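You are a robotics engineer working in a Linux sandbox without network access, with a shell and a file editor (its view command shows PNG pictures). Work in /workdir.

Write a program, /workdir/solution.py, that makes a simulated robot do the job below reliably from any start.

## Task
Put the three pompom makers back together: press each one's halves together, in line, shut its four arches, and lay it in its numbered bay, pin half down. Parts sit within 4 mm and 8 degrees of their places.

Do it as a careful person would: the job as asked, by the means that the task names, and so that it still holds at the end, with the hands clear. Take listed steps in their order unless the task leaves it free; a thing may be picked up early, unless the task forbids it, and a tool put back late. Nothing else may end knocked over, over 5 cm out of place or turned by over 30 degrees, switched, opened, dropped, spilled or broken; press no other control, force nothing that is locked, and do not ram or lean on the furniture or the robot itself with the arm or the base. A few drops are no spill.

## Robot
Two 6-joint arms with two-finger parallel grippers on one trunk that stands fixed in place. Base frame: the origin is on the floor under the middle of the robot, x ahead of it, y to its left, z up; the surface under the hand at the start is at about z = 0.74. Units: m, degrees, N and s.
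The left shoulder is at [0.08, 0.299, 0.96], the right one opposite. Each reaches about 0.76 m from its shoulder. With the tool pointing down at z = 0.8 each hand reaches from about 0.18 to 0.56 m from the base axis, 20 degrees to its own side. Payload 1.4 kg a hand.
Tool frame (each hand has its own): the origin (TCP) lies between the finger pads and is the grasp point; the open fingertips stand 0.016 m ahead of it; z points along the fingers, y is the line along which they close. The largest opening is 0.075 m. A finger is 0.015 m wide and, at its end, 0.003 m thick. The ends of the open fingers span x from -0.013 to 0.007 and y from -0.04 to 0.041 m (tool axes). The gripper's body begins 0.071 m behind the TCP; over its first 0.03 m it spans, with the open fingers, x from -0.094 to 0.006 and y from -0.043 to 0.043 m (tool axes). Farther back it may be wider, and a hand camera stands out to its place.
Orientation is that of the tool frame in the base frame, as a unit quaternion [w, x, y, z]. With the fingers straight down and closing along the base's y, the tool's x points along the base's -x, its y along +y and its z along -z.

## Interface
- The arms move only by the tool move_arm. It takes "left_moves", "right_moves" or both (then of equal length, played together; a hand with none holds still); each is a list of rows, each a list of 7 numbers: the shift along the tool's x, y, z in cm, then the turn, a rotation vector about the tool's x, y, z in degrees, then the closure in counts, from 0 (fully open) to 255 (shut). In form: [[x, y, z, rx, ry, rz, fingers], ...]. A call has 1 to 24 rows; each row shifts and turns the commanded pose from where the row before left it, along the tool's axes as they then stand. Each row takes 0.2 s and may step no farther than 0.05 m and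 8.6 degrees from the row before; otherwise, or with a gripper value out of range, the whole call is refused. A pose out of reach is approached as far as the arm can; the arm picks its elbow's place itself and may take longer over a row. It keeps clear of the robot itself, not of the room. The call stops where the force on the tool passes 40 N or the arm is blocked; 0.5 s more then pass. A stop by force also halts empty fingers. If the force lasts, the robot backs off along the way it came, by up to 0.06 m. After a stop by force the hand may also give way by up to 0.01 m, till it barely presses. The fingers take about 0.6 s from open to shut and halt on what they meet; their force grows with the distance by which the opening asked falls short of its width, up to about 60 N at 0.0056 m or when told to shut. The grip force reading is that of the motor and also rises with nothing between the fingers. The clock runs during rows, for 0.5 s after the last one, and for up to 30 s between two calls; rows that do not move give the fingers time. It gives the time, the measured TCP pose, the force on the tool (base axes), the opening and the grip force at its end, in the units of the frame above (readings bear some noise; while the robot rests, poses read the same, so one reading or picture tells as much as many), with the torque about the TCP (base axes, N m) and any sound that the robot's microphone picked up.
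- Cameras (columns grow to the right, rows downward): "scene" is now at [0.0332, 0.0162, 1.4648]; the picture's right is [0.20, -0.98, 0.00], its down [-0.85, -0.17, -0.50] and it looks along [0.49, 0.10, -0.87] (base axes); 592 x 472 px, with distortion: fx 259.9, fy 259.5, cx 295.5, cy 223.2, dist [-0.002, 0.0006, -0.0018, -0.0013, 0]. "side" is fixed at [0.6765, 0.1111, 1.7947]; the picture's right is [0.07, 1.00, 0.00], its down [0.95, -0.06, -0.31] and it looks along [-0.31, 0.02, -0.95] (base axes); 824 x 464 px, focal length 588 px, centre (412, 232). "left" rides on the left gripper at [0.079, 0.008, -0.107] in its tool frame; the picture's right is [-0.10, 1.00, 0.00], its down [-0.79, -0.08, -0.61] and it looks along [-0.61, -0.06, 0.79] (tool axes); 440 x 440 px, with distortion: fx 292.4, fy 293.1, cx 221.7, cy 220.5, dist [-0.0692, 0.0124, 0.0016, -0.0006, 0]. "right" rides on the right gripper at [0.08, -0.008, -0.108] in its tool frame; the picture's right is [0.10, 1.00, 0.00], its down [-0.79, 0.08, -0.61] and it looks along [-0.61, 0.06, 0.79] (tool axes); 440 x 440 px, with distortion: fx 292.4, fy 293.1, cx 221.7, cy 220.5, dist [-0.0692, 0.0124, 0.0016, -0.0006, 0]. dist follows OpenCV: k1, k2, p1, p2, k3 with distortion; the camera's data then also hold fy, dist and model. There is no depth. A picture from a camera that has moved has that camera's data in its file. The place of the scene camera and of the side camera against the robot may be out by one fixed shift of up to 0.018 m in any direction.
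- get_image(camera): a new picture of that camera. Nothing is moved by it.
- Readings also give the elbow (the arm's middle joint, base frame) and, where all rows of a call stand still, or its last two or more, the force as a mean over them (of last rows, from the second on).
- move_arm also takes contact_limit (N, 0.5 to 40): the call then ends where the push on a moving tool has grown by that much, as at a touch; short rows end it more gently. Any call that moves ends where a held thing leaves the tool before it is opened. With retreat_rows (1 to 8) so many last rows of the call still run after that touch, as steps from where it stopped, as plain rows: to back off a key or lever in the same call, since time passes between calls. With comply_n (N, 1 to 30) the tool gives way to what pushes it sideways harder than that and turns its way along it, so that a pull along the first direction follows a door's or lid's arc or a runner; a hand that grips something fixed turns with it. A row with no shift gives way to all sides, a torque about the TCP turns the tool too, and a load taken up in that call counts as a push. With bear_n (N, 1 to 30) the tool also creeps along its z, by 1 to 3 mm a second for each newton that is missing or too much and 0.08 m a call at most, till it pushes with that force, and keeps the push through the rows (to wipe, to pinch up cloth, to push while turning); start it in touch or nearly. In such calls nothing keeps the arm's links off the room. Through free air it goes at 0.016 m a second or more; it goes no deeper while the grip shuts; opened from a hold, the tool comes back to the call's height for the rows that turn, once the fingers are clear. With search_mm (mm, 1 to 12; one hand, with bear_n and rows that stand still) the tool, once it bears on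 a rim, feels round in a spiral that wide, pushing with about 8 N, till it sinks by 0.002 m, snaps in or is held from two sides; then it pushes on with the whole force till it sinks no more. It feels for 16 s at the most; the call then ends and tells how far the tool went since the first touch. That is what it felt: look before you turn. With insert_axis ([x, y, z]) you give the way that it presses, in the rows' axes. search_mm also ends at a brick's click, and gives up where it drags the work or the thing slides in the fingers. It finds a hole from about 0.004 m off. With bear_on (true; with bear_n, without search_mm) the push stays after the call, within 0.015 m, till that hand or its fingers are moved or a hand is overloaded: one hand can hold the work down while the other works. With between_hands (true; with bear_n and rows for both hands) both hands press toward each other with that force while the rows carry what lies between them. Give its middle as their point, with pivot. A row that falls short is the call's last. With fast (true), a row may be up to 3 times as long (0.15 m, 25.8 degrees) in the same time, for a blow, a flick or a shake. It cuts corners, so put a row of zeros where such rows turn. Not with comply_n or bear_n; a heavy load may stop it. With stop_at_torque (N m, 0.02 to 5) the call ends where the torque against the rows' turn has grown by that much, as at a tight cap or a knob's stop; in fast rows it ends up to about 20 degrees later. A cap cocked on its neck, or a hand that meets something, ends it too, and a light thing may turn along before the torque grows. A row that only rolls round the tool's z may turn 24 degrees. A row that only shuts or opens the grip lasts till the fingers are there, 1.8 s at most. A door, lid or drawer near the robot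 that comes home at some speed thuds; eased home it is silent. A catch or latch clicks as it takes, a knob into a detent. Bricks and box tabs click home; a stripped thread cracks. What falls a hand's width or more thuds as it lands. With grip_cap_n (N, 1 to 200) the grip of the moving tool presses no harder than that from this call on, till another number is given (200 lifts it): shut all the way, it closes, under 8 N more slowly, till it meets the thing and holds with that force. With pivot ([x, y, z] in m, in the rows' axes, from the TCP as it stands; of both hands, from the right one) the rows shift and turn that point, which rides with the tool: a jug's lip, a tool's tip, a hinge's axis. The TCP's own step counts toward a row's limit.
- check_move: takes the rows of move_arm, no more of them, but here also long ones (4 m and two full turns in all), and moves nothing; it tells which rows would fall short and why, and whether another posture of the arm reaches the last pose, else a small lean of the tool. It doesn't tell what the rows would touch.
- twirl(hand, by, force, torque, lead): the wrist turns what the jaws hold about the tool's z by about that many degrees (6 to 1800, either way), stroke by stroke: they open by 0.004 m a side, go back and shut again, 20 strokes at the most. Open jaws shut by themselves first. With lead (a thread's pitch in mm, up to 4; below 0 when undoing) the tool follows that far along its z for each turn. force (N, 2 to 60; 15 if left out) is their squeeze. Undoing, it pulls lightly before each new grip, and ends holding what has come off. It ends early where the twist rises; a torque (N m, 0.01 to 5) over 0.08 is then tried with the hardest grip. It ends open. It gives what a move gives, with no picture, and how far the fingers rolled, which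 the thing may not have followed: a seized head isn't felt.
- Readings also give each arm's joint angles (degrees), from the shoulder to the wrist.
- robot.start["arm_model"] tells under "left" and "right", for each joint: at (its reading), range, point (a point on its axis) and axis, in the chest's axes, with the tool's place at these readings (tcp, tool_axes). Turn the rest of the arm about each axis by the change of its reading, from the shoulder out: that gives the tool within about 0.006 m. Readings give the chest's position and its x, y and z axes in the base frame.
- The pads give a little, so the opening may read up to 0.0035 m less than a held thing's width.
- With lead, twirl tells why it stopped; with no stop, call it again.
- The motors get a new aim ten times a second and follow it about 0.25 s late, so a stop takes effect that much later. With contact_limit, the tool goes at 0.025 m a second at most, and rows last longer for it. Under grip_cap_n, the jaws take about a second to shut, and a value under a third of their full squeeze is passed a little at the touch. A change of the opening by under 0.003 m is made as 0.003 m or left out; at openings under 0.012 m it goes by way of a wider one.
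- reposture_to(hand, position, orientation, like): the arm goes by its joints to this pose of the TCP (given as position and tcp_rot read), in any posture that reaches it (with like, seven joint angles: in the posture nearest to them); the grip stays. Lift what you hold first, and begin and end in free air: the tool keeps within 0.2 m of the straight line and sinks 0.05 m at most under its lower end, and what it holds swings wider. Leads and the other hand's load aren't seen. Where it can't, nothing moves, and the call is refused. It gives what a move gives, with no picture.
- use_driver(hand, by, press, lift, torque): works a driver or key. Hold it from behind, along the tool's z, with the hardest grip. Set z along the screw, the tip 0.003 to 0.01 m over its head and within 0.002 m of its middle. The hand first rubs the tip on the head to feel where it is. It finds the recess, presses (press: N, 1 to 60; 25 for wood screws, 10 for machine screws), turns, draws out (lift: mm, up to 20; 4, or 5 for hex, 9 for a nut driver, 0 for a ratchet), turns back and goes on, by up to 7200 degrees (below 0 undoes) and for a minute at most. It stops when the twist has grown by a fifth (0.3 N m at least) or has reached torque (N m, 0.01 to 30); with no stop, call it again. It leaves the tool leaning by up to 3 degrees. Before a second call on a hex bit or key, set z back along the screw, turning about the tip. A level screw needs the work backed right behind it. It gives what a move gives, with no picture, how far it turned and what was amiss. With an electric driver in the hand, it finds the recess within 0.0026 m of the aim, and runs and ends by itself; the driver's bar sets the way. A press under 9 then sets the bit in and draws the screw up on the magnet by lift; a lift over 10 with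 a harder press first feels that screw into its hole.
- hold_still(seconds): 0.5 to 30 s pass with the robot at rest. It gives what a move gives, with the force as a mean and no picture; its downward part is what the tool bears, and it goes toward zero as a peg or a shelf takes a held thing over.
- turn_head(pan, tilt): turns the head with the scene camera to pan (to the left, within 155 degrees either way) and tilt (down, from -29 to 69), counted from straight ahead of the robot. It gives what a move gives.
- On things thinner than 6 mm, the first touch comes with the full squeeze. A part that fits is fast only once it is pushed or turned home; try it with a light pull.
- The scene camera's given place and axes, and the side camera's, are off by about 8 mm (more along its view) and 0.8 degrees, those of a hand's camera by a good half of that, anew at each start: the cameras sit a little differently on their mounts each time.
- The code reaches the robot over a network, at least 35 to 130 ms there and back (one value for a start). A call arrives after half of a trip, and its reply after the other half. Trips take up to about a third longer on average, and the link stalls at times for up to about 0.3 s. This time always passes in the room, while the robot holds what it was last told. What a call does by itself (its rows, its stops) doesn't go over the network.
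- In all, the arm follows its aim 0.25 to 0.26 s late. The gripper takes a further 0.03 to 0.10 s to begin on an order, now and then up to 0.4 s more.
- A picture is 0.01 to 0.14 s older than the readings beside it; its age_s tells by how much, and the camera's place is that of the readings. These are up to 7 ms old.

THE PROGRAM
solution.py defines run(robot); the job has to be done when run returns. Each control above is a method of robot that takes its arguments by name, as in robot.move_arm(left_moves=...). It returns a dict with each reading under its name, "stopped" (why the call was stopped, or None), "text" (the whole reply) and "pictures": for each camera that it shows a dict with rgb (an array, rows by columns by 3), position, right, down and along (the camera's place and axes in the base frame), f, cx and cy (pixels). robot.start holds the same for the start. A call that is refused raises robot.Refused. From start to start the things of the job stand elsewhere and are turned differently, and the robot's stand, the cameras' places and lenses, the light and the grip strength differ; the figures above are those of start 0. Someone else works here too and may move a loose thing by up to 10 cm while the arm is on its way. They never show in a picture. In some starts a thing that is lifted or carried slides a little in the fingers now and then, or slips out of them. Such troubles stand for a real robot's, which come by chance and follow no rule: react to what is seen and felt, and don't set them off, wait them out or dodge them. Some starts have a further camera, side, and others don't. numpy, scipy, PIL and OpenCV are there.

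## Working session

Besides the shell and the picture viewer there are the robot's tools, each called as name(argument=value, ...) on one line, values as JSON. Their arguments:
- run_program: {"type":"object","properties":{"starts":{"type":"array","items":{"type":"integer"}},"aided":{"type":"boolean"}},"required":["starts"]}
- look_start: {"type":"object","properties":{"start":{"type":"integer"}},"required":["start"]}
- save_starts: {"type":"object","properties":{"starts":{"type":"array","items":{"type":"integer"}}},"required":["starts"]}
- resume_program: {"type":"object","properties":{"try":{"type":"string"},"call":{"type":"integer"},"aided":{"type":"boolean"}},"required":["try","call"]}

Start 0 reads:
clock: 0.0
left_position: [0.2698, 0.2886, 1.0301]
left_tcp_rot: [0.003, 0.0, 1.0, -0.002]
left_contact_force: [0.5, 0.2, -0.7]
left_torque: [0.01, -0.01, 0.01]
left_finger_gap: 0.0749
left_grip_force: 0.0
left_joint angles: [2.5, -3.2, 0.0, 96.2, 86.7, 89.8, 2.5]
left_elbow: [0.0649, 0.3, 1.2241]
right_position: [0.27, -0.0268, 0.9686]
right_tcp_rot: [-0.004, -0.003, 1.0, 0.004]
right_contact_force: [-0.4, -0.6, 0.7]
right_torque: [-0.01, 0.03, -0.01]
right_finger_gap: 0.0749
right_grip_force: 0.0
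right_joint angles: [46.8, 22.4, 0.0, 80.3, 77.2, 89.3, 46.4]
right_elbow: [0.143, -0.212, 1.2038]
chest position: [0.0001, 0.0001, 0.9602]
chest axes: [[1.0, 0.0004, 0.0], [-0.0004, 1.0, 0.0], [0.0, 0.0, 1.0]]
head pan, tilt: [11.6, 60.0]
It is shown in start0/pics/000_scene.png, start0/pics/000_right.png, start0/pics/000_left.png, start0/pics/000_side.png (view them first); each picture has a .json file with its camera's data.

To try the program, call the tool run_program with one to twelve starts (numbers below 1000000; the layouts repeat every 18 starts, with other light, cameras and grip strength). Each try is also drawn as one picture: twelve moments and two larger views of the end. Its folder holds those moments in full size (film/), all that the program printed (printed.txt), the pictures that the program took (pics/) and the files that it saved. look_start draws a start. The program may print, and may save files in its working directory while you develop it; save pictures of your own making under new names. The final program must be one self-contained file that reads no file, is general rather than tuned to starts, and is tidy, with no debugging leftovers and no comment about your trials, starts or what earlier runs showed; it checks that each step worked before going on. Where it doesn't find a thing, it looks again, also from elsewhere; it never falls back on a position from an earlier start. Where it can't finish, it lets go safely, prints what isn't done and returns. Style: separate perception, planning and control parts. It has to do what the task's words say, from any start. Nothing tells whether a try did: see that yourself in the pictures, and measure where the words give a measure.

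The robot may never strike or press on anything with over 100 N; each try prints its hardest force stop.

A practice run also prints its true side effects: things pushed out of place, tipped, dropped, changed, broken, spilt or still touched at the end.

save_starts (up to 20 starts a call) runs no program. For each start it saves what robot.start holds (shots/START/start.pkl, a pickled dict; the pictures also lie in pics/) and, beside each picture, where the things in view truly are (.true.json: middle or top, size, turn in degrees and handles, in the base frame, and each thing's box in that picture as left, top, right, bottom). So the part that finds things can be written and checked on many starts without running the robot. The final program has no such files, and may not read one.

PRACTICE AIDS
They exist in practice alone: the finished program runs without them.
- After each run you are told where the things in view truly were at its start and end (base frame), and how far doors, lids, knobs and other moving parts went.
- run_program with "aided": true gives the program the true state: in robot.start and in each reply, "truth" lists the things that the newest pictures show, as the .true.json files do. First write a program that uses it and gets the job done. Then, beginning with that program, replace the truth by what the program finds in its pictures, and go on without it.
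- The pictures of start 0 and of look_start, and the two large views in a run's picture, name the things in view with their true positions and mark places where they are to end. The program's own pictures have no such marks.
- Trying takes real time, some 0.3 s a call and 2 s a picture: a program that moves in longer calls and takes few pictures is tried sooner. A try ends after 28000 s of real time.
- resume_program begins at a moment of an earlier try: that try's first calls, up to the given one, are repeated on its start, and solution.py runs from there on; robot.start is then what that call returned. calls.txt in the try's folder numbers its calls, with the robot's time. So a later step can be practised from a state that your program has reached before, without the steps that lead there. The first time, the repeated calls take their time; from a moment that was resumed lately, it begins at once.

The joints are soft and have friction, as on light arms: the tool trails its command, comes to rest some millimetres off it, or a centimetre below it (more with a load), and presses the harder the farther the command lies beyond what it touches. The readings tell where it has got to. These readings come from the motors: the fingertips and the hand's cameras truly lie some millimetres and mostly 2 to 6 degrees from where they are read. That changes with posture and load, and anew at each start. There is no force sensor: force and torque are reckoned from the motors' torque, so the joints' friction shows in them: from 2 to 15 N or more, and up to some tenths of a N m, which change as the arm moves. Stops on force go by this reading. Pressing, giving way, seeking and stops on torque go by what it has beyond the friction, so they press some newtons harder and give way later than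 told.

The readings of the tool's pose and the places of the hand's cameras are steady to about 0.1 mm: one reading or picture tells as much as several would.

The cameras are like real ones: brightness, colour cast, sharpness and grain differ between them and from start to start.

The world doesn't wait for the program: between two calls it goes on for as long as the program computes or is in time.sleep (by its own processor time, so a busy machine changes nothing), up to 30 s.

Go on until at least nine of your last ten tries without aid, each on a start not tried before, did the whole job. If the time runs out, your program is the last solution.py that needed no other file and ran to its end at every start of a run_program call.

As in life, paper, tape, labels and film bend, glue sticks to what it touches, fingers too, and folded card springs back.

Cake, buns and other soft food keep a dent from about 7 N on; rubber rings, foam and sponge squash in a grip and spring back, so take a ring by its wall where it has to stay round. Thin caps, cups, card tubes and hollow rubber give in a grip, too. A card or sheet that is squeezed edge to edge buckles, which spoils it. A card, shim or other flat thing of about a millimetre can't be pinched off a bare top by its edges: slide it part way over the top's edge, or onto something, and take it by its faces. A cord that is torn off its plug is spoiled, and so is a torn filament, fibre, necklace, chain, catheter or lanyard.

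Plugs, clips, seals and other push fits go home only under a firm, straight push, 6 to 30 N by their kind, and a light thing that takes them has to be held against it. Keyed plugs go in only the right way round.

```bash
cd /workdir; ls -laR . | head -50; cat start0/pics/*.json; nproc; free -g; python3 -c "import sys, numpy, scipy, cv2; print(sys.version, numpy.__version__, scipy.__version__, cv2.__version__)"
```

```text
.:
total 16
drwxr-xr-x  4 agent agent 4096 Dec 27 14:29 .
drwxr-xr-x 22 root  root  4096 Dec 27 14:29 ..
drwxr-xr-x  2 agent agent 4096 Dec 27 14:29 pics
drwxr-xr-x  3 agent agent 4096 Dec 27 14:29 start0

./pics:
total 8
drwxr-xr-x 2 agent agent 4096 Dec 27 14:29 .
drwxr-xr-x 4 agent agent 4096 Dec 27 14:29 ..

./start0:
total 12
drwxr-xr-x 3 agent agent 4096 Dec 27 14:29 .
drwxr-xr-x 4 agent agent 4096 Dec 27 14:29 ..
drwxr-xr-x 2 agent agent 4096 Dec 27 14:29 pics

./start0/pics:
total 1480
drwxr-xr-x 2 agent agent   4096 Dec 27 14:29 .
drwxr-xr-x 3 agent agent   4096 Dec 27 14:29 ..
-rw-r--r-- 1 agent agent    277 Jan  1  1970 000_left.json
-rw-r--r-- 1 agent agent 272181 Jan  1  1970 000_left.png
-rw-r--r-- 1 agent agent    274 Jan  1  1970 000_right.json
-rw-r--r-- 1 agent agent 266155 Jan  1  1970 000_right.png
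-rw-r--r-- 1 agent agent    277 Jan  1  1970 000_scene.json
-rw-r--r-- 1 agent agent 438791 Jan  1  1970 000_scene.png
-rw-r--r-- 1 agent agent    195 Jan  1  1970 000_side.json
-rw-r--r-- 1 agent agent 507636 Jan  1  1970 000_side.png
{"position": [0.1895, 0.296, 1.1366], "right": [0.0986, 0.9951, -0.0038], "down": [0.7841, -0.0754, 0.616], "along": [0.6128, -0.0638, -0.7877], "f": 292.4, "cx": 221.7, "cy": 220.5, "fy": 293.1, "dist": [-0.0692, 0.0124, 0.0016, -0.0006, 0], "model": "radial", "age_s": 0.038}{"position": [0.1909, -0.0364, 1.0769], "right": [-0.103, 0.9947, 0.0083], "down": [0.792, 0.077, 0.6057], "along": [0.6018, 0.069, -0.7956], "f": 292.4, "cx": 221.7, "cy": 220.5, "fy": 293.1, "dist": [-0.0692, 0.0124, 0.0016, -0.0006, 0], "model": "radial", "age_s": 0.034}{"position": [0.0332, 0.0162, 1.4648], "right": [0.2007, -0.9797, 0.0], "down": [-0.8487, -0.1739, -0.4994], "along": [0.4892, 0.1002, -0.8664], "f": 259.9, "cx": 295.5, "cy": 223.2, "fy": 259.5, "dist": [-0.002, 0.0006, -0.0018, -0.0013, 0], "model": "radial", "age_s": 0.017}{"position": [0.6765, 0.1111, 1.7947], "right": [0.0678, 0.9977, 0.0], "down": [0.9478, -0.0644, -0.3122], "along": [-0.3115, 0.0212, -0.95], "f": 588.5, "cx": 412.0, "cy": 232.0, "age_s": 0.022}2
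               total        used        free      shared  buff/cache   available
Mem:               3           0           3           0           0           3
Swap:              0           0           0
3.13.15 (main, Aug  5 2026, 12:25:43) [GCC 15.3.0] 2.3.5 1.16.1 4.12.0
```

View /workdir/start0/pics/000_scene.png

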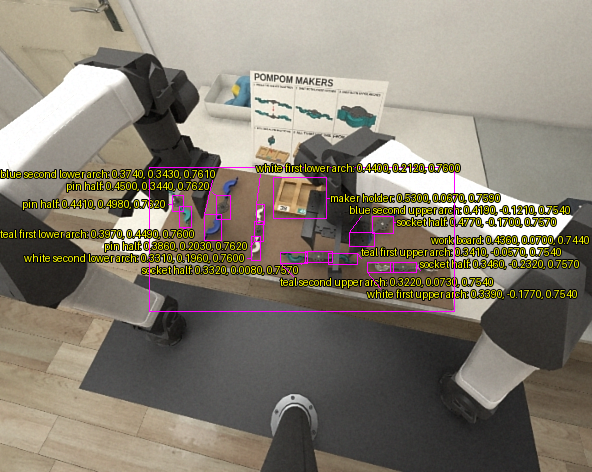

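View /workdir/start0/pics/000_right.png

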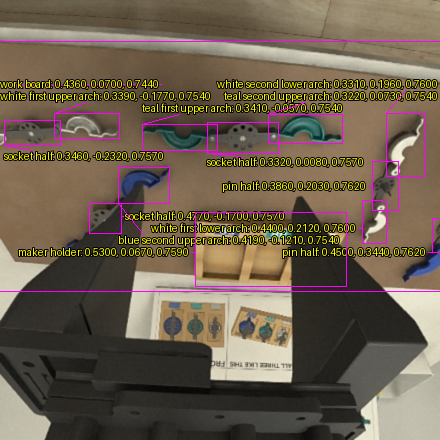

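View /workdir/start0/pics/000_left.png

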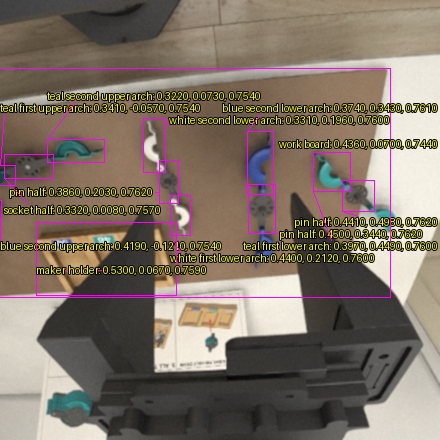

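View /workdir/start0/pics/000_side.png

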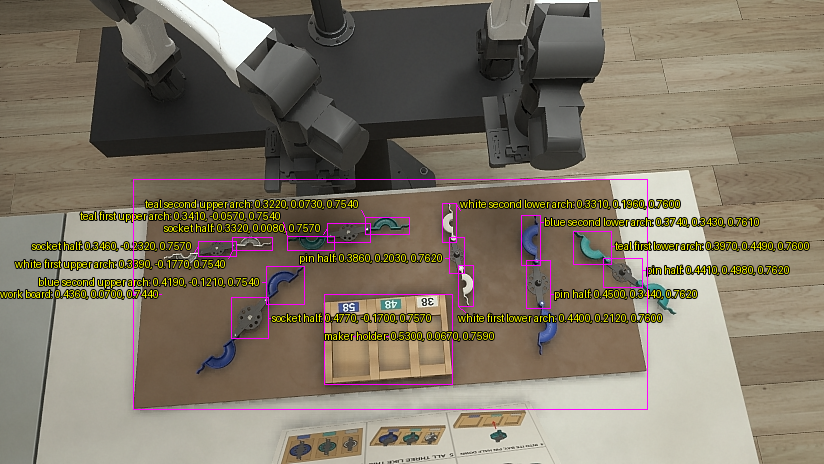

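save_starts(starts=[0,1,2,3,4,5,6,7,8,9,10,11,12,13,14,15,16,17])

```text
shots/0: start.pkl, pics/000_scene.true.json, pics/000_right.true.json, pics/000_left.true.json, pics/000_side.true.json
shots/1: start.pkl, pics/000_scene.true.json, pics/000_right.true.json, pics/000_left.true.json, pics/000_side.true.json
shots/2: start.pkl, pics/000_scene.true.json, pics/000_right.true.json, pics/000_left.true.json, pics/000_side.true.json
shots/3: start.pkl, pics/000_scene.true.json, pics/000_right.true.json, pics/000_left.true.json, pics/000_side.true.json
shots/4: start.pkl, pics/000_scene.true.json, pics/000_right.true.json, pics/000_left.true.json, pics/000_side.true.json
shots/5: start.pkl, pics/000_scene.true.json, pics/000_right.true.json, pics/000_left.true.json, pics/000_side.true.json
shots/6: start.pkl, pics/000_scene.true.json, pics/000_right.true.json, pics/000_left.true.json, pics/000_side.true.json
shots/7: start.pkl, pics/000_scene.true.json, pics/000_right.true.json, pics/000_left.true.json, pics/000_side.true.json
shots/8: start.pkl, pics/000_scene.true.json, pics/000_right.true.json, pics/000_left.true.json, pics/000_side.true.json
shots/9: start.pkl, pics/000_scene.true.json, pics/000_right.true.json, pics/000_left.true.json, pics/000_side.true.json
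shots/10: start.pkl, pics/000_scene.true.json, pics/000_right.true.json, pics/000_left.true.json, pics/000_side.true.json
shots/11: start.pkl, pics/000_scene.true.json, pics/000_right.true.json, pics/000_left.true.json, pics/000_side.true.json
shots/12: start.pkl, pics/000_scene.true.json, pics/000_right.true.json, pics/000_left.true.json, pics/000_side.true.json
shots/13: start.pkl, pics/000_scene.true.json, pics/000_right.true.json, pics/000_left.true.json, pics/000_side.true.json
shots/14: start.pkl, pics/000_scene.true.json, pics/000_right.true.json, pics/000_left.true.json, pics/000_side.true.json
shots/15: start.pkl, pics/000_scene.true.json, pics/000_right.true.json, pics/000_left.true.json, pics/000_side.true.json
shots/16: start.pkl, pics/000_scene.true.json, pics/000_right.true.json, pics/000_left.true.json, pics/000_side.true.json
shots/17: start.pkl, pics/000_scene.true.json, pics/000_right.true.json, pics/000_left.true.json, pics/000_side.true.json
```

```bash
cd /workdir; ls -R shots/0; cat shots/0/pics/000_side.true.json; python3 -c "
import pickle
s=pickle.load(open('shots/0/start.pkl','rb'))
for k,v in s.items():
    if k=='pictures':
        for c,p in v.items(): print(c,{a:(b if a!='rgb' else b.shape) for a,b in p.items()})
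    else: print(k,':',v)
"
```

```text
shots/0:
pics
start.pkl

shots/0/pics:
000_left.json
000_left.png
000_left.true.json
000_right.json
000_right.png
000_right.true.json
000_scene.json
000_scene.png
000_scene.true.json
000_side.json
000_side.png
000_side.true.json
{"time_s": 0.0, "things": [{"name": "pin half", "centre": [0.386, 0.203, 0.762], "size": [0.069, 0.028, 0.026], "yaw": 8.0, "tilt": 0, "foot_top_z": [0.749, 0.775], "box": [449, 237, 464, 273]}, {"name": "pin half", "centre": [0.441, 0.498, 0.762], "size": [0.079, 0.035, 0.026], "yaw": -133.0, "tilt": 0, "foot_top_z": [0.749, 0.775], "box": [603, 258, 642, 287]}, {"name": "pin half", "centre": [0.45, 0.344, 0.762], "size": [0.089, 0.043, 0.026], "yaw": -1.0, "tilt": 0, "foot_top_z": [0.749, 0.775], "box": [526, 260, 550, 308]}, {"name": "socket half", "centre": [0.346, -0.232, 0.757], "size": [0.069, 0.028, 0.016], "yaw": 98.0, "tilt": 0, "foot_top_z": [0.749, 0.765], "box": [198, 241, 236, 256]}, {"name": "socket half", "centre": [0.332, 0.008, 0.757], "size": [0.079, 0.035, 0.016], "yaw": -83.0, "tilt": 0, "foot_top_z": [0.749, 0.765], "box": [327, 223, 370, 242]}, {"name": "socket half", "centre": [0.477, -0.17, 0.757], "size": [0.089, 0.043, 0.016], "yaw": -42.0, "tilt": 0, "foot_top_z": [0.749, 0.765], "box": [231, 297, 268, 338]}, {"name": "teal first upper arch", "centre": [0.341, -0.057, 0.754], "handles": [[0.354, -0.073, 0.754]], "moves": "turns", "axis": [0.0, 0.0, 1.0], "pivot": [0.336, -0.026, 0.754], "now": 168.0, "shut_open": [0.0, 180.0], "box": [287, 236, 334, 250]}, {"name": "teal second upper arch", "centre": [0.322, 0.073, 0.754], "handles": [[0.309, 0.089, 0.754]], "moves": "turns", "axis": [0.0, 0.0, 1.0], "pivot": [0.328, 0.042, 0.754], "now": 170.0, "shut_open": [0.0, 180.0], "box":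 [365, 217, 409, 234]}, {"name": "white first upper arch", "centre": [0.339, -0.177, 0.754], "handles": [[0.329, -0.163, 0.754]], "moves": "turns", "axis": [0.0, 0.0, 1.0], "pivot": [0.342, -0.203, 0.754], "now": 166.0, "shut_open": [0.0, 180.0], "box": [232, 237, 272, 250]}, {"name": "blue second upper arch", "centre": [0.419, -0.121, 0.754], "handles": [[0.395, -0.116, 0.754]], "moves": "turns", "axis": [0.0, 0.0, 1.0], "pivot": [0.448, -0.144, 0.754], "now": 169.0, "shut_open": [0.0, 180.0], "box": [266, 266, 304, 304]}, {"name": "work board", "centre": [0.436, 0.07, 0.744], "size": [0.88, 0.36, 0.009], "yaw": -90.0, "tilt": 0, "foot_top_z": [0.74, 0.749], "box": [133, 179, 647, 409]}, {"name": "white second lower arch", "centre": [0.331, 0.196, 0.76], "handles": [[0.317, 0.185, 0.76]], "moves": "turns", "axis": [0.0, 0.0, 1.0], "pivot": [0.357, 0.199, 0.76], "now": 168.0, "shut_open": [0.0, 180.0], "box": [442, 203, 456, 242]}, {"name": "blue second lower arch", "centre": [0.374, 0.343, 0.761], "handles": [[0.353, 0.33, 0.76]], "moves": "turns", "axis": [0.0, 0.0, 1.0], "pivot": [0.411, 0.345, 0.76], "now": 170.0, "shut_open": [0.0, 180.0], "box": [521, 215, 540, 265]}, {"name": "white first lower arch", "centre": [0.44, 0.212, 0.76], "handles": [[0.453, 0.224, 0.76]], "moves": "turns", "axis": [0.0, 0.0, 1.0], "pivot": [0.415, 0.207, 0.76], "now": 172.0, "shut_open": [0.0, 180.0], "box": [458, 265, 473, 306]}, {"name": "teal first lower arch", "centre": [0.397, 0.449, 0.76], "handles": [[0.393, 0.429, 0.761]], "moves": "turns", "axis": [0.0, 0.0, 1.0], "pivot": [0.418, 0.473, 0.76], "now": 170.0, "shut_open": [0.0, 180.0], "box": [573, 231, 611, 264]}, {"name": "maker holder", "centre": [0.53, 0.067, 0.759], "size": [0.214, 0.138, 0.021], "yaw": -90.0, "tilt": 0, "foot_top_z":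 [0.749, 0.77], "box": [324, 294, 452, 384]}]}stopped : None
text : clock: 0.0
left_position: [0.2698, 0.2886, 1.0301]
left_tcp_rot: [0.003, 0.0, 1.0, -0.002]
left_contact_force: [0.5, 0.2, -0.7]
left_torque: [0.01, -0.01, 0.01]
left_finger_gap: 0.0749
left_grip_force: 0.0
left_joint angles: [2.5, -3.2, 0.0, 96.2, 86.7, 89.8, 2.5]
left_elbow: [0.0649, 0.3, 1.2241]
right_position: [0.27, -0.0268, 0.9686]
right_tcp_rot: [-0.004, -0.003, 1.0, 0.004]
right_contact_force: [-0.4, -0.6, 0.7]
right_torque: [-0.01, 0.03, -0.01]
right_finger_gap: 0.0749
right_grip_force: 0.0
right_joint angles: [46.8, 22.4, 0.0, 80.3, 77.2, 89.3, 46.4]
right_elbow: [0.143, -0.212, 1.2038]
chest position: [0.0001, 0.0001, 0.9602]
chest axes: [[1.0, 0.0004, 0.0], [-0.0004, 1.0, 0.0], [0.0, 0.0, 1.0]]
head pan, tilt: [11.6, 60.0]
clock : 0.0
left_position : [0.2698, 0.2886, 1.0301]
left_tcp_rot : [0.003, 0.0, 1.0, -0.002]
left_contact_force : [0.5, 0.2, -0.7]
left_torque : [0.01, -0.01, 0.01]
left_finger_gap : 0.0749
left_grip_force : 0.0
left_joint angles : [2.5, -3.2, 0.0, 96.2, 86.7, 89.8, 2.5]
left_elbow : [0.0649, 0.3, 1.2241]
right_position : [0.27, -0.0268, 0.9686]
right_tcp_rot : [-0.004, -0.003, 1.0, 0.004]
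right_contact_force : [-0.4, -0.6, 0.7]
right_torque : [-0.01, 0.03, -0.01]
right_finger_gap : 0.0749
right_grip_force : 0.0
right_joint angles : [46.8, 22.4, 0.0, 80.3, 77.2, 89.3, 46.4]
right_elbow : [0.143, -0.212, 1.2038]
chest position : [0.0001, 0.0001, 0.9602]
chest axes : [[1.0, 0.0004, 0.0], [-0.0004, 1.0, 0.0], [0.0, 0.0, 1.0]]
head pan, tilt : [11.6, 60.0]
scene {'position': array([0.0332, 0.0162, 1.4648]), 'right': array([ 0.2007, -0.9797,  0.    ]), 'down': array([-0.8487, -0.1739, -0.4994]), 'along': array([ 0.4892,  0.1002, -0.8664]), 'f': 259.9, 'cx': 295.5, 'cy': 223.2, 'fy': 259.5, 'dist': array([-0.002 ,  0.0006, -0.0018, -0.0013,  0.    ]), 'model': 'radial', 'age_s': 0.017, 'rgb': (472, 592, 3)}
right {'position': array([ 0.1909, -0.0364,  1.0769]), 'right': array([-0.103 ,  0.9947,  0.0083]), 'down': array([0.792 , 0.077 , 0.6057]), 'along': array([ 0.6018,  0.069 , -0.7956]), 'f': 292.4, 'cx': 221.7, 'cy': 220.5, 'fy': 293.1, 'dist': array([-0.0692,  0.0124,  0.0016, -0.0006,  0.    ]), 'model': 'radial', 'age_s': 0.034, 'rgb': (440, 440, 3)}
left {'position': array([0.1895, 0.296 , 1.1366]), 'right': array([ 0.0986,  0.9951, -0.0038]), 'down': array([ 0.7841, -0.0754,  0.616 ]), 'along': array([ 0.6128, -0.0638, -0.7877]), 'f': 292.4, 'cx': 221.7, 'cy': 220.5, 'fy': 293.1, 'dist': array([-0.0692,  0.0124,  0.0016, -0.0006,  0.    ]), 'model': 'radial', 'age_s': 0.038, 'rgb': (440, 440, 3)}
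side {'position': array([0.6765, 0.1111, 1.7947]), 'right': array([0.0678, 0.9977, 0.    ]), 'down': array([ 0.9478, -0.0644, -0.3122]), 'along': array([-0.3115,  0.0212, -0.95  ]), 'f': 588.5, 'cx': 412.0, 'cy': 232.0, 'age_s': 0.022, 'rgb': (464, 824, 3)}
arm_model : {'left': {'at': [2.54, -3.21, 0.0, 96.22, 86.71, 89.85, 2.48], 'range': [[-148.0, 173.0], [-88.0, 118.0], [0.0, 0.0], [2.0, 175.0], [-88.0, 88.0], [2.0, 178.0], [-118.0, 118.0]], 'point': [[0.06, 0.3, -0.0409], [0.08, 0.2991, 0.0], [0.08, 0.2991, 0.0], [0.0652, 0.2997, 0.2636], [0.3128, 0.2888, 0.3107], [0.3526, 0.287, 0.2369], [0.3133, 0.2887, 0.2014]], 'axis': [[0.0, 0.0, -1.0], [0.0443, 0.999, 0.0], [0.0, 0.0, 0.0], [0.0443, 0.999, 0.0], [0.0443, 0.999, 0.0], [0.999, -0.0443, 0.0051], [-0.005, 0.0029, 1.0]], 'slides': [False, False, False, False, False, False, False], 'tcp': [0.27, 0.2883, 0.0702], 'tool_axes': [[-1.0, 0.001, -0.005], [0.001, 1.0, -0.0029], [0.005, -0.0029, -1.0]]}, 'right': {'at': [46.79, 22.44, 0.0, 80.3, 77.22, 89.28, 46.45], 'range': [[-148.0, 173.0], [-88.0, 118.0], [0.0, 0.0], [2.0, 175.0], [-88.0, 88.0], [2.0, 178.0], [-118.0, 118.0]], 'point': [[0.06, -0.3, -0.0409], [0.0737, -0.2854, 0.0], [0.0737, -0.2854, 0.0], [0.1427, -0.212, 0.244], [0.3153, -0.0282, 0.2485], [0.3425, 0.0007, 0.1745], [0.3151, -0.0278, 0.1392]], 'axis': [[0.0, 0.0, 1.0], [-0.7288, 0.6847, 0.0], [0.0, 0.0, 0.0], [-0.7288, 0.6847, 0.0], [-0.7288, 0.6847, 0.0], [-0.6847, -0.7288, -0.0008], [-0.0086, 0.0092, -0.9999]], 'slides': [False, False, False, False, False, False, False], 'tcp': [0.27, -0.0269, 0.0086], 'tool_axes': [[-0.9999, -0.006, 0.0086], [-0.0059, 0.9999, 0.0092], [-0.0086, 0.0092, -0.9999]]}}
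```

```bash
cd /workdir; mkdir -p tmp; cat > tools_view.py <<'E'
import cv2, sys, numpy as np
def crop(path, box=None, s=3, out='tmp/v.png'):
    im=cv2.imread(path)
    if box: im=im[box[1]:box[3], box[0]:box[2]]
    im=cv2.resize(im,None,fx=s,fy=s,interpolation=cv2.INTER_CUBIC)
    cv2.imwrite(out,im)
if __name__=='__main__':
    a=sys.argv
    crop(a[1], list(map(int,a[2].split(','))) if a[2]!='-' else None, float(a[3]), a[4])
E
python3 tools_view.py shots/0/pics/000_side.png 120,170,700,464 3 tmp/a.png
python3 tools_view.py shots/0/pics/000_scene.png 230,60,410,180 8 tmp/b.png
python3 tools_view.py shots/0/pics/000_right.png - 3 tmp/c.png
python3 tools_view.py shots/0/pics/000_left.png - 3 tmp/d.png
```

```text
(no output)
```

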